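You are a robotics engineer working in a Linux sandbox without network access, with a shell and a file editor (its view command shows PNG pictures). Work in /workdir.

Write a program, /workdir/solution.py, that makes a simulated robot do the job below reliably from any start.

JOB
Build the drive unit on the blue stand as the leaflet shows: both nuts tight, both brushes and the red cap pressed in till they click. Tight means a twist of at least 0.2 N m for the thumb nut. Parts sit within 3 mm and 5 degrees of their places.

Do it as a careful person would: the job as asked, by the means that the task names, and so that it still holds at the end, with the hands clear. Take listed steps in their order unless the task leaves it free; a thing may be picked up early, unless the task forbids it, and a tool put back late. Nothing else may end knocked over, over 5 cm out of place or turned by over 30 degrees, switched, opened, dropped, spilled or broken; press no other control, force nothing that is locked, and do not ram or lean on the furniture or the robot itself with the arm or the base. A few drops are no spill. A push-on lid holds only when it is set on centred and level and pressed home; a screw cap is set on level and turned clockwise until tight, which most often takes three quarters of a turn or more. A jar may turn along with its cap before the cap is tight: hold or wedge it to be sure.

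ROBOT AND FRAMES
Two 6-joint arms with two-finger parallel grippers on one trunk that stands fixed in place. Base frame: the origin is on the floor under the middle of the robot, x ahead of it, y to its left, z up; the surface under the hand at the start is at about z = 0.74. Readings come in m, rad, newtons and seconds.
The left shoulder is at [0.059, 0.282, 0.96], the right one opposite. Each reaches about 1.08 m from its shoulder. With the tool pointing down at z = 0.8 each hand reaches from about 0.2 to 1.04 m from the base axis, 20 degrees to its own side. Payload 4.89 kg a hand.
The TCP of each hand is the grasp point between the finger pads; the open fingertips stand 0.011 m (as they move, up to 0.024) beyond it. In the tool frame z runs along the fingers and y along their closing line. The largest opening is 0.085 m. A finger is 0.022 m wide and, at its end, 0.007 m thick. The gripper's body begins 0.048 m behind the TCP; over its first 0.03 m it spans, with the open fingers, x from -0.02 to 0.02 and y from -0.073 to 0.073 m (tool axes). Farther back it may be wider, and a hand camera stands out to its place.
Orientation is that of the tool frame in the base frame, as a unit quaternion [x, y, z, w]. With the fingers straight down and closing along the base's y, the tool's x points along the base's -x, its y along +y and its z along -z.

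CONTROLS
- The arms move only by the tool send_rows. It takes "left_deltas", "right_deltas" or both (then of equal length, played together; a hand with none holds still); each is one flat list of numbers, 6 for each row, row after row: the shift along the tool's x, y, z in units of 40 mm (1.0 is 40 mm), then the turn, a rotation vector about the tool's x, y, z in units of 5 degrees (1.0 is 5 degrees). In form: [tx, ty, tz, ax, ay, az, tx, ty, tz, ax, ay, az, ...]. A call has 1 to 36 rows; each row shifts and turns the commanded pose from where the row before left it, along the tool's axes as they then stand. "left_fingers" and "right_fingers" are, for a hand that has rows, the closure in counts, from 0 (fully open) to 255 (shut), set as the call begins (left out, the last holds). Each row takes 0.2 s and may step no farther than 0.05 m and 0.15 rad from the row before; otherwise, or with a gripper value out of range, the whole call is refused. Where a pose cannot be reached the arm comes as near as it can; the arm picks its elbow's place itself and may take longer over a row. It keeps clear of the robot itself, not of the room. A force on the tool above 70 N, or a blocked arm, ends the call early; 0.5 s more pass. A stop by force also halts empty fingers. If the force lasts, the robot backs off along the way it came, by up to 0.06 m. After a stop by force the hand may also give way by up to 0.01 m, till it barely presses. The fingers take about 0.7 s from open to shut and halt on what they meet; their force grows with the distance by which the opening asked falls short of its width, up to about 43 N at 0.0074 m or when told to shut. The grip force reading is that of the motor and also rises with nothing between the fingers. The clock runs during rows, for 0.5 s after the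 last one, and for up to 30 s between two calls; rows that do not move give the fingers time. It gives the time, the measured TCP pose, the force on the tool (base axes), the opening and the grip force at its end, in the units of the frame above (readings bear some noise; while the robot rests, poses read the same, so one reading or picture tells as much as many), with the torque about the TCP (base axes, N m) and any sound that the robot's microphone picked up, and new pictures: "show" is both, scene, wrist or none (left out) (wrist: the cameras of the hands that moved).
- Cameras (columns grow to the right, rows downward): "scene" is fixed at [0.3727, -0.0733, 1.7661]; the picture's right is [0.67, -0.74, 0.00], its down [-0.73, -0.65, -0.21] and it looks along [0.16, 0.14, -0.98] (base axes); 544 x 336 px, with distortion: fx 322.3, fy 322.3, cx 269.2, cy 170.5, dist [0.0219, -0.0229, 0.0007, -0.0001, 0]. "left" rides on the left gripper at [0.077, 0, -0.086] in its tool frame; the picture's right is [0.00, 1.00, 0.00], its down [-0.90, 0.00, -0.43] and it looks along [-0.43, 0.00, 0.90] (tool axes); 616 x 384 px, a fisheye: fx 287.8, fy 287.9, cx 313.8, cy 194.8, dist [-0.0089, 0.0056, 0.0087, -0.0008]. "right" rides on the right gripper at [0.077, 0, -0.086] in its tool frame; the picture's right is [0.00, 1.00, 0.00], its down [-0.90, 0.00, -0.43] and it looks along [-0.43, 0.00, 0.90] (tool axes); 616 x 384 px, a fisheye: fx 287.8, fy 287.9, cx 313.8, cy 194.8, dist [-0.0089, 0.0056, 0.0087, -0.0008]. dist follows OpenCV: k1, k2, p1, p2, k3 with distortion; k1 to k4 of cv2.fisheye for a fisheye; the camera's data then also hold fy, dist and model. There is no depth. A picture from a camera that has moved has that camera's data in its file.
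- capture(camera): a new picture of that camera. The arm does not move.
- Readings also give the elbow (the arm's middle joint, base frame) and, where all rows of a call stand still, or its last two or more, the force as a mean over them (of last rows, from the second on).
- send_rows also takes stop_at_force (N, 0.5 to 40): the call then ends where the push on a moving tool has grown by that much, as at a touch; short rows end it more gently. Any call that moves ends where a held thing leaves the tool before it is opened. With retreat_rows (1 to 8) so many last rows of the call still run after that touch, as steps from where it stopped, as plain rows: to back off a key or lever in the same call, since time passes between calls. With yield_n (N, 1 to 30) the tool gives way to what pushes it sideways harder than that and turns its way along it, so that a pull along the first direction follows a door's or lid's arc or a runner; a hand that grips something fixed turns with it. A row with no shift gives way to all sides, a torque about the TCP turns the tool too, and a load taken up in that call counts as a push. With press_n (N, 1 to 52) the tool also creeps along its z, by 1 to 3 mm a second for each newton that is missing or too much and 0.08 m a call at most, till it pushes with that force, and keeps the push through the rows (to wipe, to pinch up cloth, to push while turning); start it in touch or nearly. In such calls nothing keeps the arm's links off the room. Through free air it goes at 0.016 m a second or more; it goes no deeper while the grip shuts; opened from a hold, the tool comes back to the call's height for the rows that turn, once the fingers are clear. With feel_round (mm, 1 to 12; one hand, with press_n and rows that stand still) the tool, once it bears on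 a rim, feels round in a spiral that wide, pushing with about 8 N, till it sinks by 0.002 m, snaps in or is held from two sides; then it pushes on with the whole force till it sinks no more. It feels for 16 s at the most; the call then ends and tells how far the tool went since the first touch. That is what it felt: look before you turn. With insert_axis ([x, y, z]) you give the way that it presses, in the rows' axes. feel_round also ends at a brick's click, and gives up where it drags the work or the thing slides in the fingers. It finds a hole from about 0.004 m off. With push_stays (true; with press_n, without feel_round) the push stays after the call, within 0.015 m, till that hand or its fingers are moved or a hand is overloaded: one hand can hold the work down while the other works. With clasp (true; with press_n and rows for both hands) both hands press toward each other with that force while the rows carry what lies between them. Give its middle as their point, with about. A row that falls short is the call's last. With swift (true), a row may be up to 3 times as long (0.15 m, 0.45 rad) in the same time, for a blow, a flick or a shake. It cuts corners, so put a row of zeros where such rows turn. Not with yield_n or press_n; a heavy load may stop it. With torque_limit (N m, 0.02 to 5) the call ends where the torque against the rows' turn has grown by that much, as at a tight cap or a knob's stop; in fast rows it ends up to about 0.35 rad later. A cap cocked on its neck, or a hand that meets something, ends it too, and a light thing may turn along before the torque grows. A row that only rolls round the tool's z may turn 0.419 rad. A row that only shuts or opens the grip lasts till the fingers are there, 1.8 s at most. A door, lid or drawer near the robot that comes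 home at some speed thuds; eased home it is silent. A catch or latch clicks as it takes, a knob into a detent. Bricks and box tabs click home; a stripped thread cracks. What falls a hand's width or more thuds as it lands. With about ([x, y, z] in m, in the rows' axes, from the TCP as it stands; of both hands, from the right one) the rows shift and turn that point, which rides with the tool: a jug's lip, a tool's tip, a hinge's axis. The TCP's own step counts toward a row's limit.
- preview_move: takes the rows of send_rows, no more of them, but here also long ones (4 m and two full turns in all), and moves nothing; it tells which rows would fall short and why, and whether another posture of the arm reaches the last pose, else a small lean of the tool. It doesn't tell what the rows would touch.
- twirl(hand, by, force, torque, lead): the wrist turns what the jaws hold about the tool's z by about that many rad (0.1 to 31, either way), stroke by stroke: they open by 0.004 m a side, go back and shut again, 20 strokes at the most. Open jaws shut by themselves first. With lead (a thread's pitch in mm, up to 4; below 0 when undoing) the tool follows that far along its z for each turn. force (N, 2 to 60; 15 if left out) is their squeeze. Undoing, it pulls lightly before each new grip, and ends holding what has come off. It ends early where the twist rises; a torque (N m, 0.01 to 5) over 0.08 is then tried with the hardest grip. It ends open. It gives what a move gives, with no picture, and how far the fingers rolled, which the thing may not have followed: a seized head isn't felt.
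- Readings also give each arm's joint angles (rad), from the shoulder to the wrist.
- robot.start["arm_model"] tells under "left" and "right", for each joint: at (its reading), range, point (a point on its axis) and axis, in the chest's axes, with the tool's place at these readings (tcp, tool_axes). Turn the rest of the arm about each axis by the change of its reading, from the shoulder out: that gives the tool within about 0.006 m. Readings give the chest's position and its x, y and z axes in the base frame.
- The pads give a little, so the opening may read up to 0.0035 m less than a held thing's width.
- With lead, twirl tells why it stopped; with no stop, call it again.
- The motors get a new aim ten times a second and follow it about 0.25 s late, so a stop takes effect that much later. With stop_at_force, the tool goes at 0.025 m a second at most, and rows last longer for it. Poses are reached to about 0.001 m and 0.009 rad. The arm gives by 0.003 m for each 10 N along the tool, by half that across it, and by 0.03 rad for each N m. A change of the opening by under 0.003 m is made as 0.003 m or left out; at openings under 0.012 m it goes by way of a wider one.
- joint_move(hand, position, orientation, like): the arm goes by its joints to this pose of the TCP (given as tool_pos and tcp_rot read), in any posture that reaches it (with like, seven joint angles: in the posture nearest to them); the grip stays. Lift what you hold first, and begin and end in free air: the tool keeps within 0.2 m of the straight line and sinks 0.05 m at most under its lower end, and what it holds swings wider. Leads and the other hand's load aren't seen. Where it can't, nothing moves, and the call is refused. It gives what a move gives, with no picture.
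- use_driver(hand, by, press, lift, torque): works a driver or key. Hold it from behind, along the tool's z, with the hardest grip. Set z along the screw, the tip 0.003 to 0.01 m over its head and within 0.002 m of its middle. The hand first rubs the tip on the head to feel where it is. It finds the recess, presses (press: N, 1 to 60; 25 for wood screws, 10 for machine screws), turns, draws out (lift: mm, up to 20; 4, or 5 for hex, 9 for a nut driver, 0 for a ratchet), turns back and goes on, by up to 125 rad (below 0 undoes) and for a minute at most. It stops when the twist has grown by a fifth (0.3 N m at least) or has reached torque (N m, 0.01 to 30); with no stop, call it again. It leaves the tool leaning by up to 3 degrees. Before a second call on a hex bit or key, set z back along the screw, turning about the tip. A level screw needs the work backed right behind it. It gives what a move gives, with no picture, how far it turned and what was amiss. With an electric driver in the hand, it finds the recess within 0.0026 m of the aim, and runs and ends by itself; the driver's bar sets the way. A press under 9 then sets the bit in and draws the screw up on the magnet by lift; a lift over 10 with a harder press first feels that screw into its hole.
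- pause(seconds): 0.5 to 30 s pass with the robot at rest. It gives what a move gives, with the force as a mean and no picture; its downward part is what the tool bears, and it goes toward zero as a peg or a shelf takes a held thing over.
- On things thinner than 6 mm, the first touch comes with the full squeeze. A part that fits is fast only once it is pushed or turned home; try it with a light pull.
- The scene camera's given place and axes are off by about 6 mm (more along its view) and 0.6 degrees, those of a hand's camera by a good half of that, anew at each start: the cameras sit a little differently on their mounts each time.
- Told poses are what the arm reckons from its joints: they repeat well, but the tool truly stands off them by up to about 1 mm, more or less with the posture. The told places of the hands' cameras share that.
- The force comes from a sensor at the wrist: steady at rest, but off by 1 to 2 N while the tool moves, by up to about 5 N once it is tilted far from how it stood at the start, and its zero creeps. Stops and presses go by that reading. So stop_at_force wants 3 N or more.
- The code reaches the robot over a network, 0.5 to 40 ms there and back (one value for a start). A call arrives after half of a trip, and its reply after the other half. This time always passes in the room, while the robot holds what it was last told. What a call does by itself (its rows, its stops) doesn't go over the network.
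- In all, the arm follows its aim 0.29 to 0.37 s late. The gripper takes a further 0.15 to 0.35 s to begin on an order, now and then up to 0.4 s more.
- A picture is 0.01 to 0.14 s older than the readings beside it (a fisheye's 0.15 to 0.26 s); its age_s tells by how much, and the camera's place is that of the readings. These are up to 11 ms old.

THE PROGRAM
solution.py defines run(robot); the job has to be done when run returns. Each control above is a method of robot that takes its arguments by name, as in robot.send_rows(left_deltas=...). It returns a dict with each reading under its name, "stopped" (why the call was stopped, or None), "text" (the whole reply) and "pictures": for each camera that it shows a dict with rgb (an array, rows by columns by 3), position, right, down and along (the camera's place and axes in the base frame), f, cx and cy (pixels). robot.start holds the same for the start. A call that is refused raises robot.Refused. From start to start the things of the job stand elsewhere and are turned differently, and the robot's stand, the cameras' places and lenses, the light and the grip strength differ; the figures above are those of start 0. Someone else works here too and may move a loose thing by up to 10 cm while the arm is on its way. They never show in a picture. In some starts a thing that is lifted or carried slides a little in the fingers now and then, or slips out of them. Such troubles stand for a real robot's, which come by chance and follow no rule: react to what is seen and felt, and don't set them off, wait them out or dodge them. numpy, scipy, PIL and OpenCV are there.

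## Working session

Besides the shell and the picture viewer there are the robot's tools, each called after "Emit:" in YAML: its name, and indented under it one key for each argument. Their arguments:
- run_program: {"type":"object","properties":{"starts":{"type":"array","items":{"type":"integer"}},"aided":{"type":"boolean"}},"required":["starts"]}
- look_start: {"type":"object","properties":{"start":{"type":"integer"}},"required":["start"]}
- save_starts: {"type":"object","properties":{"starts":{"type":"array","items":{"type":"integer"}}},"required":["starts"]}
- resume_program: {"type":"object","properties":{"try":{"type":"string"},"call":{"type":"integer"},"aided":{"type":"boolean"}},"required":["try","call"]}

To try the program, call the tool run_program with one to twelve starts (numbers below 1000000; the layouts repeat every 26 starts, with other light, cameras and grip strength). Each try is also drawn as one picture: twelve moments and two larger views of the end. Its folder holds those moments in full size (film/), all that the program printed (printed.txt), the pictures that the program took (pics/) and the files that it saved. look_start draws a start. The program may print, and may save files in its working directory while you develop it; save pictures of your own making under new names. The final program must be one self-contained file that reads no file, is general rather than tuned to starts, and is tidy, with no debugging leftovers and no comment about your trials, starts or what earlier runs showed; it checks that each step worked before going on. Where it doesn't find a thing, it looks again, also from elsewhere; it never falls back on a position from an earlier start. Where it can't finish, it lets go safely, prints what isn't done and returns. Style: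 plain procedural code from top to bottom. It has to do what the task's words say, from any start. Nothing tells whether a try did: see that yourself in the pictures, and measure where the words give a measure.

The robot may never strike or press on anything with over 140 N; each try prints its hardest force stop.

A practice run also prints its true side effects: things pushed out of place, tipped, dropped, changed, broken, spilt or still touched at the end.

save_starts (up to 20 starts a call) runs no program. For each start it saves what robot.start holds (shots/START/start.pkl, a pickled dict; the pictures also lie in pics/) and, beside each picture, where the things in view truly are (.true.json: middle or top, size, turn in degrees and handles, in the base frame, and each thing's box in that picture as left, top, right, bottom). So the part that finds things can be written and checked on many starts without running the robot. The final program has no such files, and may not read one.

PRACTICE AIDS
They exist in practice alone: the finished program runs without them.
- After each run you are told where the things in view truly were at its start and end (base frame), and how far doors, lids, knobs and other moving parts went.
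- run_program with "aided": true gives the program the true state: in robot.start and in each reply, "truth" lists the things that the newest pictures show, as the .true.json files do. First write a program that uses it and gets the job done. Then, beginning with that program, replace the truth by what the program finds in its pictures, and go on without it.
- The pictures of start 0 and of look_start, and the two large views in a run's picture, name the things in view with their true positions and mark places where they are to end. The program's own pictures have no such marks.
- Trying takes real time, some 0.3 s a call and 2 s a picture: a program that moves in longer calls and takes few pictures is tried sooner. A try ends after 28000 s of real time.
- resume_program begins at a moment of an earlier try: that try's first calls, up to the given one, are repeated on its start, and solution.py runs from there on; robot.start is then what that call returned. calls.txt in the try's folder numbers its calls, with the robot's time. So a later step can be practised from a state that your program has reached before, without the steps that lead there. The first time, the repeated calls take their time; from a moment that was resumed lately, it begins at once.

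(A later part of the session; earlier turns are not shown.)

```bash
cd /workdir && cat src/10_* src/60_*
```

```text
"""Builds the drive unit on the blue stand, in the order of its leaflet.

Lengths are in millimetres and angles in degrees. A pose is a 4 x 4 matrix in the base frame.
"""
import functools
import itertools

import cv2
import numpy as np
from scipy import ndimage
from scipy.spatial import cKDTree
from scipy.spatial.transform import Rotation

cv2.setNumThreads(1)

BENCH = 740.0
X, Y, Z = np.eye(3)
NO_POINTS = np.zeros((0, 3))


class Record:
    def __init__(self, **fields):
        self.__dict__.update(fields)


# ---------------------------------------------------------------- poses

def unit(v):
    v = np.asarray(v, float)
    return v / np.maximum(np.linalg.norm(v, axis=-1, keepdims=True), 1e-9)


def norm(v):
    return np.linalg.norm(v, axis=-1)


def angle_between(a, b):
    return float(np.degrees(np.arccos(np.clip(unit(a) @ unit(b), -1, 1))))


def swing_to(a, b):
    """The rotation vector that turns one direction into another."""
    return unit(np.cross(a, b)) * angle_between(a, b)


def shift(v):
    pose = np.eye(4)
    pose[:3, 3] = v
    return pose


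def turn(rotation_vector, about=(0, 0, 0)):
    pose = np.eye(4)
    pose[:3, :3] = cv2.Rodrigues(np.radians(np.asarray(rotation_vector, float)))[0]
    pose[:3, 3] = about - pose[:3, :3] @ about
    return pose


def turn_of(pose):
    return np.degrees(cv2.Rodrigues(np.ascontiguousarray(pose[:3, :3]))[0].ravel())


def inverse(pose):
    back = np.eye(4)
    back[:3, :3] = pose[:3, :3].T
    back[:3, 3] = -pose[:3, :3].T @ pose[:3, 3]
    return back


def apply(pose, points):
    return np.asarray(points) @ pose[:3, :3].T + pose[:3, 3]


def frame(origin, z, y=None):
    """The pose at origin with the given z axis, and a y axis as near to y as can be."""
    z = unit(z)
    if y is None:
        y = Y if abs(z[1]) < 0.9 else X
    x = unit(np.cross(y, z))
    pose = shift(origin)
    pose[:3, :3] = np.column_stack([x, np.cross(z, x), z])
    return pose


def heading(degrees):
    return np.array([np.cos(np.radians(degrees)), np.sin(np.radians(degrees)), 0.0])


def between(a, b, share):
    pose = a @ turn(share * turn_of(inverse(a) @ b))
    pose[:3, 3] = a[:3, 3] + share * (b[:3, 3] - a[:3, 3])
    return pose


def thinned(count, most):
    return np.linspace(0, count - 1, min(count, most)).astype(int)


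# ---------------------------------------------------------------- moving the arms

DOWN = np.diag([-1.0, 1.0, -1.0, 1.0])
ROLL_LIMIT = 168
OUT_OF_REACH = "out of reach"


class Setback(Exception):
    """Something didn't go as planned."""


def take_readings(cell, reply):
    for hand in cell.hands:
        hand.pose = shift(1000 * np.array(reply[hand.name + "_tool_pos"]) + hand.offset)
        hand.pose[:3, :3] = Rotation.from_quat(reply[hand.name + "_tcp_rot"]).as_matrix()
        hand.opening = 1000 * reply[hand.name + "_opening"]
        hand.force = np.array(reply[hand.name + "_ft_force"])
        hand.torque = np.array(reply[hand.name + "_ft_torque"])
    cell.reply = reply


def make_cell(robot):
    cell = Record(robot=robot, hands=[], things=[], stand=None, steps=[], pins=[], set_aside=[], plan=None,
                  clutter=NO_POINTS, snags=NO_POINTS, last_stop=np.zeros(3), mirages=[], surveys=0)
    for name, side in (("left", 1), ("right", -1)):
        base = 1000 * np.add(robot.start["chest position"], robot.start["arm_model"][name]["point"][0])
        cell.hands.append(Record(name=name, side=side, base=base, offset=np.zeros(3), mount=NOMINAL_MOUNT, tint=None,
                                 held=None, grip=None, view=None))
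    take_readings(cell, robot.start)
    for hand, other in zip(cell.hands, cell.hands[::-1]):
        hand.aim, hand.other = hand.pose, other
    return cell


def posture(hand, tool):
    """How the arm stands with its tool at a pose. Its links are pairs of end points."""
    pointing = tool[:3, 2]
    wrist = tool[:3, 3] - 242 * pointing
    out = wrist - hand.base
    swing = np.degrees(np.arctan2(out[1], out[0]) + hand.side * np.arcsin(min(1, 134 / norm(out[:2]))))
    ahead, inward = heading(swing), heading(swing - 90 * hand.side)
    stub = unit(ahead * -pointing[2] + Z * (pointing @ ahead))
    knuckle = wrist - 100 * stub
    span = knuckle - 134 * inward - hand.base
    length = norm(span)
    along = (425 ** 2 - 392 ** 2 + length ** 2) / (2 * length)
    upward = unit(Z * (span @ ahead) - ahead * span[2])
    elbow = hand.base + along * unit(span) + np.sqrt(max(0, 425 ** 2 - along ** 2)) * upward
    roll = np.degrees(np.arctan2(stub @ tool[:3, 1], -stub @ tool[:3, 0]))
    askew = abs(pointing @ inward)
    off_the_trunk = all(point[0] > 220 or hand.side * point[1] > 330 for point in (wrist, knuckle))
    return Record(roll=roll, spare=817 - length, askew=askew,
                  possible=185 < length < 806 and span @ ahead > 150 and askew < 0.96 and off_the_trunk,
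                  links=np.array([(hand.base + 138 * inward, elbow + 138 * inward), (elbow, hand.base + span),
                                  (knuckle - 147 * inward, knuckle), (knuckle, wrist + 10 * stub),
                                  (wrist - 20 * pointing, wrist + 105 * pointing)]))


def within_reach(hand, tool):
    arm = posture(hand, tool)
    return arm.possible and abs(arm.roll) < ROLL_LIMIT


def tool_pose(place, yaw=0.0, lean=(0, 0, 0)):
    return shift(place) @ turn(lean) @ turn(yaw * Z) @ DOWN


def yaw_and_lean(tool):
    lean = swing_to(-Z, tool[:3, 2])
    upright = turn(-lean) @ tool
    return np.degrees(np.arctan2(-upright[1, 0], -upright[0, 0])), lean


def line(hand, start, goal, step=42.0):
    """Poses on a straight way, turning whichever way round the wrist allows."""
    (first_yaw, first_lean), (last_yaw, last_lean) = yaw_and_lean(start), yaw_and_lean(goal)
    short = (last_yaw - first_yaw + 180) % 360 - 180
    for sweep in (short, short - np.copysign(360, short)):
        turning = norm(last_lean - first_lean) + abs(sweep)
        count = int(max(norm(goal[:3, 3] - start[:3, 3]) / step, turning / 8)) + 1
        poses = [tool_pose(start[:3, 3] + share * (goal[:3, 3] - start[:3, 3]), first_yaw + share * sweep,
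                           first_lean + share * (last_lean - first_lean)) for share in np.linspace(0, 1, count + 1)]
        if np.abs(np.diff([posture(hand, pose).roll for pose in poses])).max() < 180:
            break
    return poses[1:]


def closure(opening):
    return int(np.clip(round((85.2 - opening) / 0.335), 0, 255)) if opening else 255


def rows_between(poses):
    steps = [inverse(a) @ b for a, b in zip(poses, poses[1:])]
    return [float(value) for step in steps for value in (*step[:3, 3] / 40, *turn_of(step) / 5)]


def send(cell, hand, poses, opening=None, **options):
    """Plays a row for each pose. Tells why the robot stopped early, or None."""
    if opening is not None:
        options[hand.name + "_fingers"] = closure(opening)
    for first in range(0, len(poses), 36):
        batch = [hand.aim] + poses[first:first + 36]
        options[hand.name + "_deltas"] = rows_between(batch)
        take_readings(cell, cell.robot.send_rows(**options))
        stopped = cell.reply["stopped"] or (OUT_OF_REACH if OUT_OF_REACH in cell.reply["text"] else "")
        hand.aim = hand.pose if stopped or "press_n" in options else batch[-1]
        if "row's line" in stopped:
            way = unit(batch[-1][:3, 3] - batch[0][:3, 3])
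            hand.aim = shift(way * (way @ (hand.pose[:3, 3] - batch[-1][:3, 3]))) @ batch[-1]
        if stopped:
            return stopped
    return None


def correct_aim(hand):
    """Rows are steps from the last aim, so small errors add up unless the aim is drawn toward the readings."""
    drift = hand.pose[:3, 3] - hand.aim[:3, 3]
    hand.aim = shift(drift * np.clip(1 - 0.7 / max(norm(drift), 0.1), 0.1, 1)) @ hand.aim
    if norm(turn_of(hand.pose @ inverse(hand.aim))) > 2.5:
        note("AIM TURNED", turn_of(hand.pose @ inverse(hand.aim)), hand=hand)
        hand.aim = hand.pose


def move(cell, hand, *goals, opening=None, step=42.0):
    """Goes through free air from goal to goal, leaving out any that is out of reach, and comes to rest."""
    while goals:
        poses = [hand.aim]
        for goal in goals:
            poses += line(hand, poses[-1], goal, step)
        stopped = send(cell, hand, poses[1:] + 2 * poses[-1:], opening)
        if stopped and stopped != OUT_OF_REACH:
            raise Setback(f"the {hand.name} arm was stopped: {stopped}")
        note(stopped, "stroke", "OUT OF REACH", goals[-1][:3, 3], hand.pose[:3, 3], hand=hand)
        reached = np.argmin([norm((goal - hand.pose)[:3, 3]) for goal in goals])
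        goals = goals[reached + 1:] if stopped else ()
    correct_aim(hand)


def settle(cell, hand, goal, opening=None, back=Z, step=8.0):
    """The arm ignores very small last steps, so an exact pose is reached from a little way off."""
    near = shift(2.4 * back) @ turn(1.3 * Z, goal[:3, 3]) @ goal
    move(cell, hand, near, goal, opening=opening, step=step)


def set_fingers(cell, hand, opening):
    return send(cell, hand, [hand.aim], opening)


def look(cell, hand):
    picture = cell.robot.capture(camera=hand.name)["pictures"][hand.name]
    return make_view(picture, hand)


def viewpoint(target, distance, yaw, lean=(0, 0, 0), off_axis=12):
    """The tool's pose that shows a target in the part of the picture that the fingers leave free."""
    sight = np.array([-np.sin(np.radians(off_axis)), 0, np.cos(np.radians(off_axis))])
    return tool_pose(target, yaw, lean) @ shift(-NOMINAL_MOUNT[:3, 3] - distance * sight)
```

```bash
cd /workdir && cat src/65_* src/70_* src/75_*
```

```text
# ---------------------------------------------------------------- keeping clear of things

LINK_RADII = np.array([62, 52, 43, 43, 41])


def obstacles(cell, *but):
    """Points on everything that stands on the bench."""
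    things = [thing for thing in cell.things if thing.state != "held" and thing not in but]
    return np.vstack([cell.clutter] + [skin_of(thing) for thing in things])


def box_points(low, high, spacing):
    steps = [np.linspace(a, b, 2 + int((b - a) / spacing)) for a, b in zip(low, high)]
    return np.array(list(itertools.product(*steps)))


def hand_points(opening, spacing=16):
    return np.vstack([box_points(low, high, spacing) for low, high in zip(*hand_boxes(opening))])


@functools.cache
def swept_hand(narrow, wide):
    """Points on the outside of the hand as it goes from one opening to another; its body is given some air."""
    lows, highs = zip(hand_boxes(narrow), hand_boxes(wide))
    blocks = []
    for low, high in zip(np.minimum(*lows), np.maximum(*highs)):
        spacing, air = (4, 0) if high[2] > 0 else (7, 3)
        points = box_points(low, high + air * Z, spacing)
        blocks.append(points[np.any(np.isclose(points, high + air * Z), 1) | np.any(np.isclose(points, low)[:, :2], 1)])
    return np.vstack(blocks)


def hand_room(tool, opening, points, most=10.0):
    """How near the hand comes to any of the points, up to a distance that is ample."""
    local = (points - tool[:3, 3]) @ tool[:3, :3]
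    room = most
    for low, high in zip(*hand_boxes(opening)):
        near = local[(local[:, 2] < high[2] + room) & (local[:, 0] > low[0] - room) & (local[:, 0] < high[0] + room)]
        if len(near):
            room = min(room, norm(np.maximum(np.maximum(low - near, near - high), 0)).min())
    return room


def link_distances(links, points):
    starts, ways = links[:, None, 0], links[:, None, 1] - links[:, None, 0]
    along = np.clip(np.sum((points - starts) * ways, -1) / np.sum(ways ** 2, -1), 0, 1)
    return norm(points - starts - along[..., None] * ways) - LINK_RADII[:, None]


def arm_room(hand, tool, points):
    links = posture(hand, tool).links
    points = points[points[:, 2] > links[..., 2].min() - 70][::5]
    return link_distances(links, points).min(initial=links[..., 2].min() - 60 - BENCH)


def height_map(points, margin):
    heights = np.full((300, 400), BENCH, np.float32)
    np.maximum.at(heights, map_cells(points), points[:, 2])
    return cv2.dilate(heights, cv2.getStructuringElement(cv2.MORPH_ELLIPSE, (margin // 2 + 1,) * 2))


def map_cells(points):
    return tuple(np.clip(((points[:, :2] + (0, 800)) / 4).astype(int), 0, (299, 399)).T)


def safe_heights(cell, hand, tools, floor=BENCH, margin=16):
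    """For each pose, the lowest height of the TCP at which the hand and its load clear everything."""
    ground = np.maximum(height_map(obstacles(cell), margin), floor)
    if hand.held:
        body = np.vstack([hand_points(hand.opening), apply(hand.grip, SHAPES[hand.held.kind].skin[:600])])
    else:
        body = np.vstack([hand_points(85), hand_points(20)])
    heights = []
    for tool in tools:
        wrist = [np.linspace(a, b, 8) + way for a, b in posture(hand, tool).links[2:]
                 for way in (-36 * Z, *(28 * heading(90 * k) - 24 * Z for k in range(4)))]
        points = np.vstack([apply(tool, body), *wrist])
        heights.append(tool[2, 3] + np.max(ground[map_cells(points)] - points[:, 2]) + 0.75 * margin)
    return np.array(heights)


def at_least(tool, height):
    return shift(max(0, height - tool[2, 3]) * Z) @ tool


def above(cell, hand, tool):
    return at_least(tool, safe_heights(cell, hand, [tool])[0])


def drawn_in(hand, tool, spare=8):
    while posture(hand, tool).spare < spare:
        tool = shift(3 * unit((hand.base - tool[:3, 3]) * (1, 1, 0))) @ tool
    return tool


def cross_over(cell, hand, goal, opening=None, floor=BENCH):
    """Goes straight up, across no higher than needed, and straight down to the goal."""
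    way = [hand.aim] + line(hand, hand.aim, goal, 12)
    for _ in range(2):
        heights = ndimage.maximum_filter1d(safe_heights(cell, hand, way, floor), 7)
        heights = np.minimum(np.maximum.accumulate(heights), np.maximum.accumulate(heights[::-1])[::-1])
        way = [drawn_in(hand, at_least(tool, height)) for tool, height in zip(way, heights)]
    move(cell, hand, *way[:-1:3], way[-1], goal, opening=opening)


def rise(cell, hand, least=0):
    move(cell, hand, drawn_in(hand, above(cell, hand, shift(least * Z) @ hand.aim)), step=25)


def park(cell, hand):
    place = tool_pose(hand.base + (330, 110 * hand.side, 70))
    if norm(hand.aim[:3, 3] - place[:3, 3]) > 10:
        cross_over(cell, hand, place, floor=BENCH + 180)


def travel(cell, hand, goal, opening=None):
    park(cell, hand.other)
    far = norm(goal[:2, 3] - hand.aim[:2, 3]) > 130
    from_afar = abs(hand.aim[1, 3]) > 500 and hand.aim[2, 3] > BENCH + 250
    cross_over(cell, hand, goal, opening, BENCH + (180 if from_afar else 40 if far else 0))


def room_between(hand, tool):
    """How near the two arms come with this hand's tool at a pose."""
    arms = []
    for one, pose in ((hand, tool), (hand.other, hand.other.pose)):
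        links, body = posture(one, pose).links, apply(pose, hand_points(85, 40))
        axes = np.linspace(links[:, 0], links[:, 1], 12).reshape(-1, 3)
        arms.append((np.vstack([axes, body]), np.r_[np.tile(LINK_RADII, 12), np.zeros(len(body))]))
    (points, radii), (other_points, other_radii) = arms
    return np.min(norm(points[:, None] - other_points) - radii[:, None] - other_radii)


# ---------------------------------------------------------------- getting to know the bench

KIT_RADIUS = 400


def look_from(cell, hand, tool, opening=85):
    """A picture from that pose, or from as much higher and nearer as it takes."""
    for _ in range(2):
        tool = above(cell, hand, drawn_in(hand, tool, 14))
    travel(cell, hand, tool, opening)
    return look(cell, hand)


def blue_patch(views):
    """The middle of the blue patch in front of the robot that is most like the stand's plate."""
    places = np.mgrid[350:900:4, -300:350:4, BENCH + 15:BENCH + 16][..., 0].transpose(1, 2, 0)
    blue, seen = np.zeros((2, *places.shape[:2]))
    for view in views:
        pixels = project(view, places)
        weights = look_up(view.free, pixels) / norm(places - view.pose[:3, 3]) ** 2
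        blue += weights * look_up(colour_layers(view), pixels, BLUE) / 255
        seen += weights
    blue = ndimage.gaussian_filter(blue / np.maximum(seen, 1e-12), 9)
    return places[np.unravel_index(blue.argmax(), blue.shape)] if blue.max() > 0.5 else None


def calibrate(cell, hand, place):
    """Learns the camera's true mount and colour cast from views round the stand, and gives the stand's pose."""
    views = [look_from(cell, hand, viewpoint(place, 285, yaw, lean)) for yaw, lean in (
        (0, (0, 0, 0)), (0, (24, 0, 0)), (0, (0, -24, 0)), (0, (-24, 0, 0)), (90, (0, -8, 0)), (-90, (0, -8, 0)))]
    hand.tint = bench_tint(views)
    for view in views:
        view.tint = hand.tint
    place = blue_patch(views)
    if place is None:
        raise Setback("the blue stand is not where it seemed to be")
    starts = [shift((place[0] + ahead, place[1], BENCH)) @ turn(yaw * Z)
              for yaw in range(0, 180, 15) for ahead in (-8, 0)]
    stands = [fit("stand", start, views[:1], (), (14, 10, 7, 4, 2), FLAT) for start in starts]
    stand = max(stands, key=lambda pose: edge_match("stand", pose, views[:1]))
    hand.mount, stand = fit_mount(views, hand.mount, stand)
    if edge_match("stand", stand, views) < 0.5:
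        raise Setback("the blue stand could not be made out")
    return stand


def find_stand(cell):
    cell.clutter = np.mgrid[300:960:12, -450:600:12, BENCH + 130:BENCH + 131].reshape(3, -1).T
    views = []
    for hand in cell.hands:
        views.append(make_view(cell.robot.start["pictures"][hand.name], hand))
        views[-1].tint = hand.tint = bench_tint(views[-1:])
    for ahead, aside in ((560, 0), (720, 0), (420, 0), (600, 200), (600, -200)):
        views.append(look_from(cell, cell.hands[1], tool_pose((ahead, aside, BENCH + 290))))
        place = blue_patch(views)
        if place is not None:
            stands = [calibrate(cell, hand, place) for hand in cell.hands[::-1]]
            cell.stand = Record(kind="stand", pose=stands[0].copy(), state="fixed")
            cell.stand.pose[:3, 3] = (stands[0][:3, 3] + stands[1][:3, 3]) / 2
            cell.things.append(cell.stand)
            for hand, stand in zip(cell.hands[::-1], stands):
                hand.offset = cell.stand.pose[:3, 3] - stand[:3, 3]
                hand.aim = shift(hand.offset) @ hand.aim
            return
    raise Setback("the blue stand was not found")


def nearer_hand(cell, place):
    return min(cell.hands, key=lambda hand: norm(hand.base[:2] - place[:2]))


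def survey_views(cell):
    """Pictures of the whole bench, from other places each time."""
    views, middle = [], cell.stand.pose[:3, 3] + 40 * min(cell.surveys, 1) * heading(110 * cell.surveys)
    cell.surveys += 1
    for column, aside in enumerate((400, 265, 130, -5, -140, -275)):
        for ahead in (-240, -125, -10, 105)[::-1 if column % 2 else 1]:
            hand, place = cell.hands[0 if aside > 0 else 1], middle + (ahead, aside, 0)
            views.append(look_from(cell, hand, viewpoint(place, 285, 0, off_axis=0)))
    return views


def grown(mask, millimetres):
    return ndimage.distance_transform_edt(~mask) * CELL <= millimetres if mask.any() else mask


def note_clutter(cell, volume, bench, behind):
    """Keeps points for what is no part of the kit: leaflets, pegs and whatever else covers the bench."""
    known = np.any([footprint(volume, thing) for thing in cell.things], 0)
    covered = bench & (volume.cells[GREEN, 0] < 60) & (volume.cells[AIR, 0] < 200) & (behind == 0) & ~grown(known, 10)
    covered = ndimage.binary_opening(covered, iterations=2)[::2, ::2]
    places, behind = volume.places[::2, ::2], behind[::2, ::2]
    blocks = [np.column_stack([places[covered], np.full(covered.sum(), BENCH + height)]) for height in (15, 30, 45)]
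    feet = places[(behind > 0) & (behind <= 2 * CELL)]
    blocks += [np.column_stack([feet + (0.66 * height - 2, 0), np.full(len(feet), BENCH + height)])
               for height in range(0, 260, 5)]
    for board in cell.things:
        if board.kind == "board":
            rows = (-28, 32) if board.pose[1, 3] > cell.stand.pose[1, 3] else (32,)
            blocks += [apply(board.pose, np.column_stack([circle(5, x, y, 6), np.full(6, height)]))
                       for x in rows for y in (-81, -27, 27, 81) for height in (14, 19)]
    cell.clutter = np.vstack(blocks)


def other_kits(cell, volume, bench):
    """The cells of large wooden boards far from the stand, whose parts belong to other kits."""
    own = np.any([footprint(volume, thing) for thing in cell.things], 0)
    wood = ndimage.binary_opening(bench & (volume.cells[WOOD, 2] > 128) & ~grown(own, 25), iterations=3)
    patches, count = ndimage.label(~grown(~grown(wood, 30), 30))
    boards = [number for number in range(1, count + 1) if np.sum(patches == number) * CELL ** 2 > 10000
              and norm(volume.places[patches == number].mean(0) - cell.stand.pose[:2, 3]) > KIT_RADIUS]
    return np.isin(patches, boards)


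def missing(cell, kinds):
    kinds = list(kinds)
    for thing in cell.things:
        if thing.kind in kinds:
            kinds.remove(thing.kind)
    return kinds


def worth_searching(cell, places):
    """False where a part has twice seemed to be and a close look has shown none."""
    return sum((norm(places - mirage[:2]) < 10 for mirage in cell.mirages), np.zeros(places.shape[:2])) < 2


def survey(cell, afresh=True):
    """Looks over the whole bench: for all loose things afresh, or just for missing parts, however they have fallen."""
    views = survey_views(cell)
    if afresh:
        cell.things = [thing for thing in cell.things if thing.state != "loose"]
    middle = cell.stand.pose[:3, 3]
    volume = colour_volume(views, middle - (290, 400, 0), middle + (310, 560, 0))
    green = ndimage.binary_opening(volume.cells[GREEN, 0] > 180, iterations=3)
    bench = np.outer(green.mean(1) > 0.05, green.mean(0) > 0.1)
    behind = backdrop(volume, cell.stand)
    allowed = bench & ~grown(behind > 0, 12)
    by_the_stand = allowed & (norm(volume.places - middle[:2]) < KIT_RADIUS)
    cell.things += find_things(volume, views, missing(cell, ("board", *FIXTURES)), cell.things, by_the_stand)
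    allowed &= ~other_kits(cell, volume, bench)
    likely = allowed & worth_searching(cell, volume.places)
    cell.things += find_things(volume, views, missing(cell, KIT), cell.things, likely, fallen=not afresh)
    cell.things += find_things(volume, views, missing(cell, ("board", *FIXTURES)), cell.things, by_the_stand)
    note_clutter(cell, volume, bench, behind)
    cell.area = Record(places=volume.places, allowed=allowed)


def search_round(cell, kind, place):
    """Looks for a part round the place where it was last known to be."""
    middle = np.r_[place[:2], BENCH]
    hand = nearer_hand(cell, middle)
    views = [look_from(cell, hand, viewpoint(middle + (ahead, aside, 0), 270, 0, off_axis=0))
             for ahead, aside in ((-100, -70), (30, -70), (30, 70), (-100, 70))]
    low = np.maximum(0, (middle[:2] - 250 - cell.area.places[0, 0]) // CELL).astype(int)
    window = np.s_[low[0]:low[0] + 250, low[1]:low[1] + 250]
    places = cell.area.places[window]
    volume = colour_volume(views, places[0, 0], places[-1, -1] + CELL / 2)
    allowed = cell.area.allowed[window] & (norm(places - middle[:2]) < 170) & worth_searching(cell, places)
    found = [thing for thing in find_things(volume, views, [kind], cell.things, allowed, True) if thing.score > 0.58]
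    note("search", kind, [(middle_of(t).round(), round(t.score, 2), round(angle_between(t.pose[:3, 2], Z))) for t in found])
    cell.things += found
    return found


# ---------------------------------------------------------------- choosing a grip

def band(width, low, high, least=3.0, spins=(0,), aside=0.0, droop=0, grazing=False, pitches=(0, 180)):
    """A stretch along a part where the pads may hold it: its width, its ends, how much of it they must cover.

    Its pitches are the least and the greatest angle between the fingers and the part's axis.
    A heavy part that is held far from its middle may droop in the grip by the given angle.
    For a grazing grip the fingertips go on down till they touch what the part lies on.
    """
    return Record(width=width, low=low, high=high, least=least, spins=spins, aside=aside, droop=droop, grazing=grazing,
                  pitches=pitches)


SKIM = 1.4
ACROSS = (90, 77, 103, 62, 118)
BANDS = {"shield": [band(5.7, 92, 126, 18, (0, 180), ROD, pitches=(0, 30)),
                    band(5.7, 14, 46, 18, (0, 180), ROD, pitches=(45, 135))],
         "field": [band(56, 8, 38, 10, ACROSS)],
         "armature": [band(23.6, 108, 128.5, 13, droop=30, pitches=(0, 75)), band(39.3, 76, 94, 17)],
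         "bracket": [band(56.5, 18, 25.2, 6, ACROSS)], "bearing": [band(30, 0, 9)],
         "short sleeve": [band(12.7, 0, 27, 7)], "long sleeve": [band(12.9, 0, 35, 7)],
         "washer": [band(18, 0, 2.4, 2.3), band(18, 0, 2.4 + SKIM, 0.9, grazing=True)],
         "nut": [band(25, 6, 14.5)], "brush": [band(13.7, 18.6, 35.4, 7)], "collar": [band(17.8, 0, 14.8, 5)],
         "fan": [band(56, 0, 12, 7)], "pulley": [band(40, 0, 18)], "cap": [band(17, 0, 11.7)]}
FLANGED = ("shield", "field", "bracket")
LARGE = FLANGED + ("armature",)
EITHER_WAY_UP = ("short sleeve", "long sleeve", "bearing", "field", "washer", "collar", "pulley")
GAP = 10
MOST_LEAN = 61
MARGIN_COSTS = {1: 6.0, 2: 3.0, 3: 1.5, 5: 0.5, 9: 0.0}


@functools.cache
def grips(kind):
    """Poses of a part in the tool's frame in which the pads can hold it, the best first."""
    options = []
    for zone, pitch, depth in itertools.product(BANDS[kind], range(-165, 181, 15), (-3, -1, 1, 3, 5.5, 8, 11, 14, 17)):
        tip, length = tip_reach(zone.width), zone.high - zone.low
        cosine, sine = np.cos(np.radians(pitch)), abs(np.sin(np.radians(pitch)))
        levels = np.linspace(zone.low - 1, zone.high + 2, int(np.clip(length + 2, 4, 10 if length < 20 else 7)))
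        levels = [SKIM + depth * cosine + 11 * sine] if zone.grazing else levels + 1.4 * (depth - 3) * cosine
        for spin, level in itertools.product(zone.spins, levels if pitch % 180 or depth == 3 else ()):
            pads = (tip - depth) * Z
            pose = shift(pads) @ turn((180 - pitch) * Y) @ turn(spin * Z) @ shift((0, -zone.aside, -level))
            points = apply(pose, np.linspace((0, zone.aside, zone.low), (0, zone.aside, zone.high), 40))
            held = (np.abs(points[:, 0]) < 10) & (points[:, 2] < tip - 0.7) & (points[:, 2] > tip - 34)
            if length * held.mean() >= zone.least and zone.pitches[0] <= abs(pitch) <= zone.pitches[1]:
                cost = (min(1, 20 / length) / held.mean() + abs(spin - zone.spins[0]) % 180 / 30 + zone.droop / 15
                        + (pitch != 0) / 2 + 2 * zone.grazing)
                options.append(Record(pose=pose, pitch=pitch, width=zone.width, droop=zone.droop, grazing=zone.grazing,
                                      pads=points[held].mean(0) if zone.grazing else pads, cost=cost))
    return sorted(options, key=lambda grip: grip.cost + abs(grip.pitch) / 30)


def alike(kind, pose, turned_over=False):
    """The poses in which a part looks the same as in the given one."""
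    if kind not in FLANGED + ("fan",):
        pose = frame(pose[:3, 3], pose[:3, 2], np.cross(Z, pose[:3, 2]) if abs(pose[2, 2]) < 0.995 else None)
    step = 180 if kind in FLANGED else 45 if kind == "brush" else 30 if kind == "fan" else 10
    poses = [pose @ turn(spin * Z) for spin in range(0, 360, step)]
    if turned_over and kind in EITHER_WAY_UP:
        poses += [pose @ turn(180 * Y, SHAPES[kind].middle) for pose in poses]
    return poses


def relief(points, middle):
    """Height maps of the surroundings of a place, grown sideways by each of the margins."""
    corner = middle[:2] - 300
    points = points[np.all(np.abs(points[:, :2] - middle[:2]) < 299, 1)]
    heights = np.full((600, 600), BENCH, np.float32)
    np.maximum.at(heights, tuple(np.round(points[:, :2] - corner).astype(int).T), points[:, 2])
    maps = [cv2.dilate(heights, cv2.getStructuringElement(cv2.MORPH_ELLIPSE, (2 * margin + 1,) * 2))
            for margin in MARGIN_COSTS]
    return Record(corner=corner, points=points, maps=np.stack(maps, -1).reshape(-1, len(maps)))


def lifts_needed(ground, body, tool):
    """For each margin, how far the hand must stay above a pose to clear the ground."""
    points = apply(tool, body)
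    cells = np.clip(points[:, :2] - ground.corner + 0.5, 0, 599).astype(int)
    return np.maximum(0, np.max(ground.maps.take(600 * cells[:, 0] + cells[:, 1], 0).T.copy() - points[:, 2], 1) + 1.2)


def strain(hand, tool):
    arm = posture(hand, tool)
    return (max(0, 40 - arm.spare) / 25 + max(0, abs(arm.roll) - 130) / 40 + 8 * max(0, arm.askew - 0.8)
            + 7 * max(0, hand.side * tool[1, 2] - 0.55))


def best_station(hands, tools, ground, body, most_lean, most_lift, now=None):
    """For each hand, the best of several poses for the tool at one place."""
    options, best = [], {}
    for tool in tools:
        lean = angle_between(tool[:3, 2], -Z)
        if lean <= most_lean:
            turning = 0.15 * (1 + tool[0, 0]) if now is None else min(2, angle_between(tool[:3, 1], now[:3, 1]) / 8)
            lifts = lifts_needed(ground, body, tool)
            costs = np.where(lifts <= most_lift, list(MARGIN_COSTS.values()) + lifts / 15, np.inf)
            if costs.min() < np.inf:
                options.append(Record(tool=tool, lift=lifts[costs.argmin()],
                                      cost=costs.min() + lean / 30 + 4 * abs(tool[2, 1]) + turning))
    for hand, option in itertools.product(hands, sorted(options, key=lambda option: option.cost)):
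        tool = shift(option.lift * Z) @ option.tool
        to_beat = best[hand].cost if hand in best else np.inf
        if (option.cost < to_beat and option.cost + strain(hand, tool) < to_beat and within_reach(hand, tool)
                and within_reach(hand, shift(50 * Z) @ tool) and arm_room(hand, tool, ground.points) > 4):
            best[hand] = Record(tool=option.tool, lift=option.lift, cost=option.cost + strain(hand, tool))
    return best


def least_lean(poses, grip):
    return np.degrees(np.arccos(min(1, np.max(-np.array(poses)[:, 2, :3] @ grip[2, :3]))))


def plan_move(cell, thing, seat):
    """The hand, the grip and the poses that best bring a thing to a seat, or None."""
    others, targets = obstacles(cell, thing), seat.poses
    here, there = relief(np.vstack([others, cell.snags]), middle_of(thing)), relief(others, targets[0][:3, 3])
    sources, best = alike(thing.kind, thing.pose, True), None
    for grip in grips(thing.kind):
        droop = np.sign(grip.pitch) * min(grip.droop * norm(thing.pose[:2, 2]), max(0, abs(grip.pitch) - 25))
        carried = turn(droop * Y, grip.pads) @ grip.pose
        leans = least_lean(sources, grip.pose), least_lean(targets, carried)
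        if (leans[0] > MOST_LEAN or leans[1] > seat.lean or best and grip.cost + sum(leans) / 30 + 0.3 >= best.cost
                or hand_room(np.eye(4), grip.width + 3, apply(grip.pose, SHAPES[thing.kind].skin)) < 1.2):
            continue
        body = swept_hand(grip.width, grip.width + GAP)
        picks = best_station(cell.hands, sources @ inverse(grip.pose), here, body, MOST_LEAN, 0.3)
        places = best_station(picks, targets @ inverse(carried), there, body, seat.lean, seat.drop) if picks else {}
        for hand, place in places.items():
            cost = grip.cost + picks[hand].cost + place.cost + 0.3 * (hand is not nearer_hand(cell, middle_of(thing)))
            if best is None or cost < best.cost:
                best = Record(thing=thing, seat=seat, hand=hand, grip=grip, pick=picks[hand].tool,
                              target=place.tool @ carried, drop=place.lift, cost=cost, pick_cost=picks[hand].cost)
    return best


def plan_setting(cell, plan):
    """Chooses the part's turn in its seat anew, as the hand now holds it. Tells whether there is any."""
    hand, seat = plan.hand, plan.seat
    ground, body = relief(obstacles(cell), seat.poses[0][:3, 3]), swept_hand(plan.grip.width, plan.grip.width + GAP)
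    tools = seat.poses @ inverse(hand.grip)
    place = best_station([hand], tools, ground, body, seat.lean + 10, seat.drop + 1.5, hand.aim).get(hand)
    if place:
        plan.target, plan.drop = place.tool @ hand.grip, min(place.lift, seat.drop)
    return place is not None
```

```bash
cd /workdir && cat src/78_* src/80_* src/82_*
```

```text
# ---------------------------------------------------------------- where the parts belong

THREAD, PITCH = 6.3, 1.0
ROD_TOP, SHAFT_TOP = 125.2, 171.5
PUSH_FITS = ("brush", "cap")


def make_seat(kind, poses, entry, drop=0, lean=80, pin=None):
    """A part goes in against its seat's z axis, or straight down onto the bench.

    Its entry is how far before the seat it meets what it goes onto, its drop how far it may be left to slide by itself.
    """
    return Record(kind=kind, poses=np.array(poses), out=poses[0][:3, 2] if entry else Z, entry=entry, drop=drop,
                  lean=lean, pin=pin, part=None, tries=0, surveys=0, strokes=0)


def leaflet_steps(cell):
    """The leaflet's steps, each a list of seats. Levels count from the top of the stand."""
    base = cell.stand.pose @ shift(40 * Z)
    rods = [Record(kind="rod's end", owner="shield", pose=base @ shift((0, ROD * side, ROD_TOP)), play=1)
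            for side in BOTH]
    shaft = Record(kind="shaft's end", owner="armature", pose=base @ shift(SHAFT_TOP * Z), play=4)
    cell.pins = rods + [shaft]
    for pin in cell.pins:
        pin.off = np.zeros(3)

    def in_the_middle(kind, level, entry, drop=0, pin=None):
        return make_seat(kind, alike(kind, base @ shift(level * Z)), entry - level, drop, pin=pin)

    def on_the_shaft(kind, level, drop=0):
        return in_the_middle(kind, level, SHAFT_TOP, drop, shaft)

    def on_the_rods(kind, level, drop=0):
        return [make_seat(kind, alike(kind, pin.pose @ shift((level - ROD_TOP) * Z)), ROD_TOP - level, drop, pin=pin)
                for pin in rods]

    brushes = [base @ shift((12.4 * side, 0, 91.1)) @ turn(90 * side * Y) for side in BOTH]
    return [[in_the_middle("shield", 0, 6)],
            [in_the_middle("bearing", 8, 14, 5.5), *on_the_rods("short sleeve", 8, 40)],
            [in_the_middle("field", 27, ROD_TOP - 8)],
            [in_the_middle("armature", SHAFT_TOP - 204, 17)],
            on_the_rods("long sleeve", 65),
            [in_the_middle("bracket", 82, SHAFT_TOP - 18, pin=shaft)],
            [on_the_shaft("bearing", 107.3, 5.5), *on_the_rods("washer", 107.3, 6)],
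            on_the_rods("nut", 110 + THREAD),
            [make_seat("brush", [pose, pose @ turn(180 * Z)], 16.6) for pose in brushes],
            [on_the_shaft("collar", 116.3, 12)],
            [on_the_shaft("fan", 131.3)],
            [on_the_shaft("pulley", 143.3)],
            [on_the_shaft("cap", 162.4)]]


def resting_tilts(kind):
    """How a part may be set down, the best first: the right way up, or at least nearer to that."""
    return (90,) if kind in ("armature", "brush") else (0, 75, 90) if kind == "nut" else (0, 90)


def bench_seat(cell, thing, tilt):
    """A free place on the bench for a thing, tilted so: near where it is, and with room all round."""
    shape, area = SHAPES[thing.kind], cell.area
    heights = height_map(obstacles(cell, thing), 4)[map_cells(area.places.reshape(-1, 2))]
    taken = heights.reshape(area.allowed.shape) > BENCH
    room = CELL * ndimage.distance_transform_edt(ndimage.binary_erosion(area.allowed, iterations=12) & ~taken)
    cells = np.argwhere(room[::5, ::5] > 20) * 5
    places = area.places[tuple(cells.T)]
    ways = [turn(spin * Z) @ turn(tilt * X) @ shift(-shape.middle) for spin in range(0, 360, 15)]
    rooms, strides = [], (room.shape[1], 1)
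    for way in ways:
        under = np.round(apply(way, shape.skin[:250])[:, :2] / CELL).astype(int)
        rooms.append(room.take(np.add.outer(cells @ strides, under @ strides), mode="clip").min(1))
    far = np.maximum(0, norm(places - nearer_hand(cell, middle_of(thing)).base[:2]) - 680)
    near_the_stand = np.maximum(0, 170 - norm(places - cell.stand.pose[:2, 3]))
    most, distance = np.max(rooms, 0), norm(places - middle_of(thing)[:2])
    best = np.argmin(1200 / np.clip(most, 1, 45) + 0.06 * distance + 0.2 * (far + near_the_stand))
    spins = (0,) if not tilt else (61, 119, 241, 299) if thing.kind in ("field", "bracket") else (90, 270)
    ways = [way @ turn(spin * Z) for way, left in zip(ways, rooms) if left[best] >= 0.6 * most[best] for spin in spins]
    poses = [shift((*places[best], BENCH - apply(way, shape.corners)[:, 2].min())) @ way for way in ways]
    return make_seat(thing.kind, poses, 0, 3, MOST_LEAN)


def neighbours(cell, thing, distance=120):
    return [other for other in things_near(cell.things, middle_of(thing), distance)
            if other is not thing and other.state != "held" and other.kind != "board"]


def lying_on(cell, thing):
    """The loose parts that the thing would strike on its way up."""
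    points, covering = skin_of(thing), []
    for other in neighbours(cell, thing):
        if other.state == "loose":
            over = skin_of(other)
            pairs = cKDTree(points[:, :2]).sparse_distance_matrix(cKDTree(over[:, :2]), 0.8, output_type="ndarray")
            if len(pairs) > 8 and np.mean(over[pairs["j"], 2] - points[pairs["i"], 2]) > 2:
                covering.append(other)
    return covering


def plan_aside(cell, thing):
    for tilt in resting_tilts(thing.kind):
        plan = plan_move(cell, thing, bench_seat(cell, thing, tilt))
        if plan:
            return plan
    return None


def plan_for(cell, thing, seat):
    """The move to the seat, unless the thing can be gripped with much more room for setting it aside first."""
    direct = plan_move(cell, thing, seat)
    if direct and (direct.pick_cost < 4.5 or thing in cell.set_aside):
        return direct
    aside = plan_aside(cell, thing)
    return direct if direct and not (aside and aside.pick_cost < direct.pick_cost - 2.5) else aside


def next_move(cell, thing, seat):
    """What brings a thing nearer to its seat: the move there itself, or one that makes it possible."""
    in_the_way = thing
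    for _ in range(3):
        in_the_way = (lying_on(cell, in_the_way) + [in_the_way])[0]
    plan = plan_aside(cell, in_the_way) if in_the_way is not thing else None
    plan = plan or plan_for(cell, thing, seat)
    near = cKDTree(skin_of(thing))
    for other in sorted(neighbours(cell, thing, 60), key=lambda other: near.query(skin_of(other)[:200])[0].min()):
        if not plan and other.state == "loose" and other.kind in KIT and other not in cell.set_aside:
            plan = plan_aside(cell, other)
    if not plan:
        cell.snags = NO_POINTS
        raise Setback(f"there is no way to take hold of the {thing.kind}")
    return plan


def hemmed_in(cell, thing):
    """Whether the unit will have grown too high beside a part for the hand to get at it."""
    if thing.state != "loose" or thing.kind not in KIT or norm((middle_of(thing) - cell.stand.pose[:3, 3])[:2]) > 115:
        return False
    seats = sum(cell.steps, [])
    number = [seat.kind for seat in seats].index(thing.kind)
    unit_by_then = [Record(kind=seat.kind, pose=seat.poses[0], state="fixed") for seat in seats[:number]]
    later = Record(**{**vars(cell), "things": unit_by_then + [cell.stand, thing]})
    plan = plan_move(later, thing, seats[number])
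    return number > 0 and (plan is None or plan.pick_cost > 3.5)


# ---------------------------------------------------------------- picking up

def straight(start, goal, step):
    count = int(norm(goal[:3, 3] - start[:3, 3]) / step + norm(turn_of(inverse(start) @ goal)) / 4) + 1
    return [between(start, goal, share) for share in np.linspace(0, 1, count + 1)[1:]]


def feel_to(cell, hand, goal, step, force):
    """Goes straight to a goal unless it touches something on the way. Tells whether it did."""
    return send(cell, hand, straight(hand.aim, goal, step) + [goal], stop_at_force=force)


def seen_again(thing, views, known):
    """The thing as new pictures show it, if it has at most rolled a little or fallen over."""
    shape = SHAPES[thing.kind]
    seen = examine(thing.kind, [thing.pose], views, known)
    if seen.score < 0.8:
        distances = (4, 8.5, 14, 20) if shape.radius > 35 and seen.score < 0.6 else (4, 8.5)
        moves = [distance * heading(way + 4 * distance) for distance in distances for way in range(0, 360, 45)]
        seen = examine(thing.kind, [seen.pose] + [shift(way) @ thing.pose for way in moves], views, known)
    if seen.score < 0.8 and shape.radius < 17:
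        poses = [shift(middle_of(seen)) @ way @ shift(-shape.middle)
                 for ways in resting_ways([0, 90, 180], step=30) for way in ways]
        fallen = examine(thing.kind, poses, views, known)
        seen = examine(thing.kind, [seen.pose, shift(middle_of(fallen) - middle_of(thing)) @ thing.pose], views, known)
        if fallen.score > seen.score + 0.04 * (fallen.pose[2, 2] < seen.pose[2, 2]):
            seen = fallen
    return seen


def near_alike(seen, thing, leeway):
    """Turns what was seen to the most like of its equal poses, and tells whether it then agrees with the thing."""
    seen.pose = max(alike(seen.kind, seen.pose, True), key=lambda pose: np.sum(pose[:3, :3] * thing.pose[:3, :3]))
    if seen.kind not in FLANGED:
        seen.pose = frame(seen.pose[:3, 3], seen.pose[:3, 2], (seen if seen.kind == "fan" else thing).pose[:3, 1])
    moved, turned = norm(middle_of(seen) - middle_of(thing)), norm(turn_of(seen.pose @ inverse(thing.pose)))
    return moved < 2.5 * leeway and turned < 5 * leeway


def neighbours_nudged(cell, plan, views):
    """Notes anew where the things beside the grasp are, if any has been nudged, and tells whether so."""
    nudged = False
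    for other in things_near(neighbours(cell, plan.thing), plan.pick[:3, 3], 30):
        known = [thing for thing in cell.things if thing is not other]
        score = likeness(other.kind, other.pose, views, neighbours(cell, other)) if other.state == "loose" else 1
        if score < 0.55:
            seen = seen_again(other, views, known)
            note("neighbour", other.kind, score, seen.score, middle_of(seen) - middle_of(other))
            if seen.score > max(0.55, score + 0.16):
                other.pose, nudged = seen.pose, True
    return nudged


def look_closely(cell, plan, leeway=1.0):
    """Looks at the thing from above and from just before the grasp. Tells whether the plan still holds."""
    hand, thing = plan.hand, plan.thing
    known = [other for other in cell.things if other is not thing]
    over = viewpoint(middle_of(thing), 180, yaw_and_lean(plan.pick)[0])
    views = [look_from(cell, hand, over @ shift(70 * side * Y), plan.grip.width + GAP) for side in BOTH]
    seen = seen_again(thing, views, known)
    if seen.score > 0.45 and near_alike(seen, thing, leeway) and not neighbours_nudged(cell, plan, views):
        travel(cell, hand, plan.pick @ shift(-28 * Z))
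        views.append(look(cell, hand))
        seen = examine(thing.kind, [seen.pose], views, known)
    last = likeness(thing.kind, seen.pose, views[-1:], neighbours(cell, thing))
    note("closely", middle_of(seen) - middle_of(thing), seen.score, last, keep=(thing.kind, views[-1], seen.pose))
    if seen.score < 0.5 or last < 0.3:
        cell.things.remove(thing)
        cell.mirages.append(middle_of(thing))
        search_round(cell, thing.kind, middle_of(thing))
        return False
    holds = near_alike(seen, thing, leeway) and len(views) > 2
    plan.pick = seen.pose @ inverse(thing.pose) @ plan.pick
    thing.pose, thing.score = seen.pose, seen.score
    return holds


def snagged(cell, plan):
    """Where the fingers are stopped a second time, something is taken to lie under their tips."""
    hand = plan.hand
    tips = [(x, side * (hand.opening / 2 + 3), tip_reach(hand.opening)) for x in (-8, 0, 8) for side in BOTH]
    if norm(cell.last_stop - hand.pose[:3, 3]) < 20:
        cell.snags = np.vstack([cell.snags, apply(hand.pose, tips)])
    cell.last_stop = hand.pose[:3, 3]
    send(cell, hand, straight(hand.aim, plan.pick @ shift(-22 * Z), 8))
    return Setback(f"the fingers met something on their way to the {plan.thing.kind}")


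def centred(grip, pads):
    """A grip as it is once the pads have closed on the part and squared it."""
    axis = grip[:3, 2]
    return shift(-pads[1] * Y) @ turn(swing_to(axis, axis * (1, 0, 1)), pads) @ grip


def pick_up(cell, plan):
    hand, thing, grip, cell.plan = plan.hand, plan.thing, plan.grip, plan
    settle(cell, hand, plan.pick @ shift(-22 * Z), back=-plan.pick[:3, 2])
    if feel_to(cell, hand, plan.pick, 5, 6) and norm(hand.pose[:3, 3] - plan.pick[:3, 3]) > 2:
        raise snagged(cell, plan)
    if grip.grazing:
        feel_to(cell, hand, shift(-3.5 * Z) @ plan.pick, 1, 3.5)
    set_fingers(cell, hand, 0)
    note("grasp", hand=hand)
    if abs(hand.opening - grip.width) > 2.5:
        set_fingers(cell, hand, max(hand.opening, grip.width) + GAP)
        raise Setback(f"the fingers missed the {thing.kind}")
    miss, cell.snags = inverse(hand.pose) @ plan.pick, NO_POINTS
    hand.held, hand.grip, thing.state = thing, centred(miss @ grip.pose, apply(miss, grip.pads)), "held"
    move(cell, hand, drawn_in(hand, shift((130 if grip.droop else 25) * Z) @ hand.aim), step=10)
    if grip.droop:
        hand.grip = seen_grip(cell, plan, [look(cell, hand)])[0]


# ---------------------------------------------------------------- watching what the hand holds

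def neighbours_of_hand(cell, hand):
    return [thing for thing in things_near(cell.things, hand.pose[:3, 3], 120) if thing.state == "fixed"]


def likely_slips(plan, tool, height_known):
    """Ways in which the held part may have moved between the pads, and the slack to fit it with.

    The camera can't tell a slide down from a shift aside. A slide is likelier, unless a touch rules it out.
    """
    kind, axis, pads = plan.thing.kind, plan.hand.grip[:3, 2], apply(tool, plan.grip.pads)
    if plan.grip.droop:
        swings = np.degrees(np.arctan2(axis[0], -axis[2])) - np.sign(plan.grip.pitch) * np.arange(16, 90, 4)
        return [shift(tool[:3, :3] @ slide) @ turn(swing * tool[:3, 1], pads)
                for swing in (0, *swings) for slide in (0 * X, -5 * X, 5 * X, 4 * Z)], (4, 0.4, 4)
    turns = [swing * Y for swing in (0, -5, 5, -11, 11, -18, 18)]
    turns += [(0, swing, spin) for swing in (-2, 2) for spin in (-10, -5, 5, 10) if kind in FLANGED]
    aside = 3 * unit(np.cross(tool[:3, 1], Z))
    slides = [aside, -aside] if height_known else [3 * Z, -3 * Z, -6 * Z, -10 * Z]
    slack = (2, 0.4, 0.05) if height_known else (0.6, 0.4, 1) if kind in LARGE else (0.15, 0.4, 0.6)
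    return [turn(tool[:3, :3] @ way, pads) for way in turns] + [shift(slide) for slide in slides], slack


def seen_grip(cell, plan, views, height_known=False):
    """How the held part sits in the tool's frame, how far it has moved there, and whether it shows clearly."""
    kind, grip, tool = plan.thing.kind, plan.hand.grip, views[0].tool
    shape, pads = SHAPES[kind], apply(tool, plan.grip.pads)
    others, axes = neighbours_of_hand(cell, plan.hand), frame(pads, Z, tool[:3, 1])[:3, :3]
    slips, slack = likely_slips(plan, tool, height_known)
    poses = [fit(kind, slip @ tool @ grip, views, others, (6, 4, 3, 2, 1.5), (*slack, 0.7, 5, 3), axes,
                 apply(slip, pads)) for slip in slips]
    if not height_known:
        poses.append(fit(kind, tool @ grip, views, others, (3, 2, 1.5), (0.2, 0.4, 0.02, 0.1, 0.1, 0.3), axes, pads))
    moves = [norm(apply(pose, shape.corners) - apply(tool @ grip, shape.corners)).max() for pose in poses]
    scores = [likeness(kind, pose, views, others) - 0.05 * np.clip(moved - 1, 0, 1)
              for pose, moved in zip(poses, moves)]
    scores[-1] += 0.02
    best = np.argmax(scores)
    note("inhand", apply(inverse(tool) @ poses[best], shape.middle) - apply(grip, shape.middle), turn_of(inverse(tool) @ poses[best] @ inverse(grip)), best - len(poses), scores[best], scores[-1], keep=(kind, views[-1], poses[best]))
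    return (inverse(tool) @ poses[best], moves[best], True) if scores[best] > 0.27 else (grip, 0, False)


def views_from_the_side(cell, hand):
    """A picture of the held part by the other hand's camera, if that hand has room to come near."""
    other, middle = hand.other, apply(hand.pose @ hand.grip, SHAPES[hand.held.kind].middle)
    for yaw in sorted(hand.side * np.arange(15, 150, 15), key=lambda yaw: -abs(heading(yaw) @ hand.pose[:3, 1])):
        tool = above(cell, other, viewpoint(middle, 300, yaw, 30 * np.cross(heading(yaw), Z), off_axis=33))
        if within_reach(other, tool) and min(room_between(other, pose) for pose in line(other, other.aim, tool)) > 45:
            cross_over(cell, other, tool, 85, BENCH + 180)
            view = look(cell, other)
            view.tool, view.fingers = hand.view.tool, np.stack(hand_boxes(hand.opening), 1)
            park(cell, other)
            return [view]
    return []


def view_against_other_ground(cell, hand):
    """A picture of the held part from a little aside, posed as if the hand had stayed where it is."""
    cross_over(cell, hand, above(cell, hand, drawn_in(hand, shift((-30, 65 * hand.side, 10)) @ hand.aim)))
    view = look(cell, hand)
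    view.tool, view.pose = hand.view.tool, hand.view.pose
    return view


def sight_pins(cell, view):
    """Notes how far the ends of the rods and of the shaft stand off their places, where a picture shows them."""
    for pin in cell.pins:
        others = [thing for thing in cell.things if thing.state != "loose" and thing.kind != pin.owner]
        rim = apply(pin.pose, np.column_stack([circle(12, corners=8), np.zeros(8)])) + pin.off
        sight = view.pose[:3, 3] - pin.pose[:3, 3]
        there = any(thing.kind == pin.owner and thing.state == "fixed" for thing in cell.things)
        if there and in_sight(view, rim, others).all() and angle_between(sight, Z) < 50 and norm(sight) < 230:
            starts = [pin.off, np.zeros(3)] + [0.7 * pin.play * heading(way) for way in range(0, 360, 60)]
            poses = [fit(pin.kind, shift(start) @ pin.pose, [view], others, (3, 2, 1.5), (1, 1, 0.01, 0.01, 0.01, 0.01))
                     for start in starts]
            scores = [edge_match(pin.kind, pose, [view], others) for pose in poses]
            off = poses[np.argmax(scores)][:3, 3] - pin.pose[:3, 3]
            note("pin", pin.kind, off[:2], max(scores), keep=(pin.kind, view, poses[np.argmax(scores)]))
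            if max(scores) > 0.5 and norm(off) < pin.play + 1:
                pin.off = off


def check_grip(cell, plan, in_the_open=True, height_known=False):
    """Looks how the part sits in the hand, and takes a second picture if it seems to have moved or may have drooped."""
    hand, here = plan.hand, plan.hand.aim
    hand.view = look(cell, hand)
    grip, moved, clear = seen_grip(cell, plan, [hand.view], height_known)
    doubtful = moved > 2 or not clear
    if plan.grip.droop and (in_the_open or doubtful):
        grip, moved, _ = seen_grip(cell, plan, [hand.view] + views_from_the_side(cell, hand))
    elif in_the_open and doubtful:
        grip, moved, _ = seen_grip(cell, plan, [hand.view] * clear + [view_against_other_ground(cell, hand)])
        cross_over(cell, hand, shift(moved * Z) @ here)
    hand.grip, plan.thing.pose = grip, hand.view.tool @ grip
    sight_pins(cell, hand.view)
    return moved


def still_held(cell, plan):
    if "left the tool" in (cell.reply["stopped"] or "") or plan.hand.opening < plan.grip.width - 4:
        raise Setback(f"the {plan.thing.kind} slipped out of the fingers")
```

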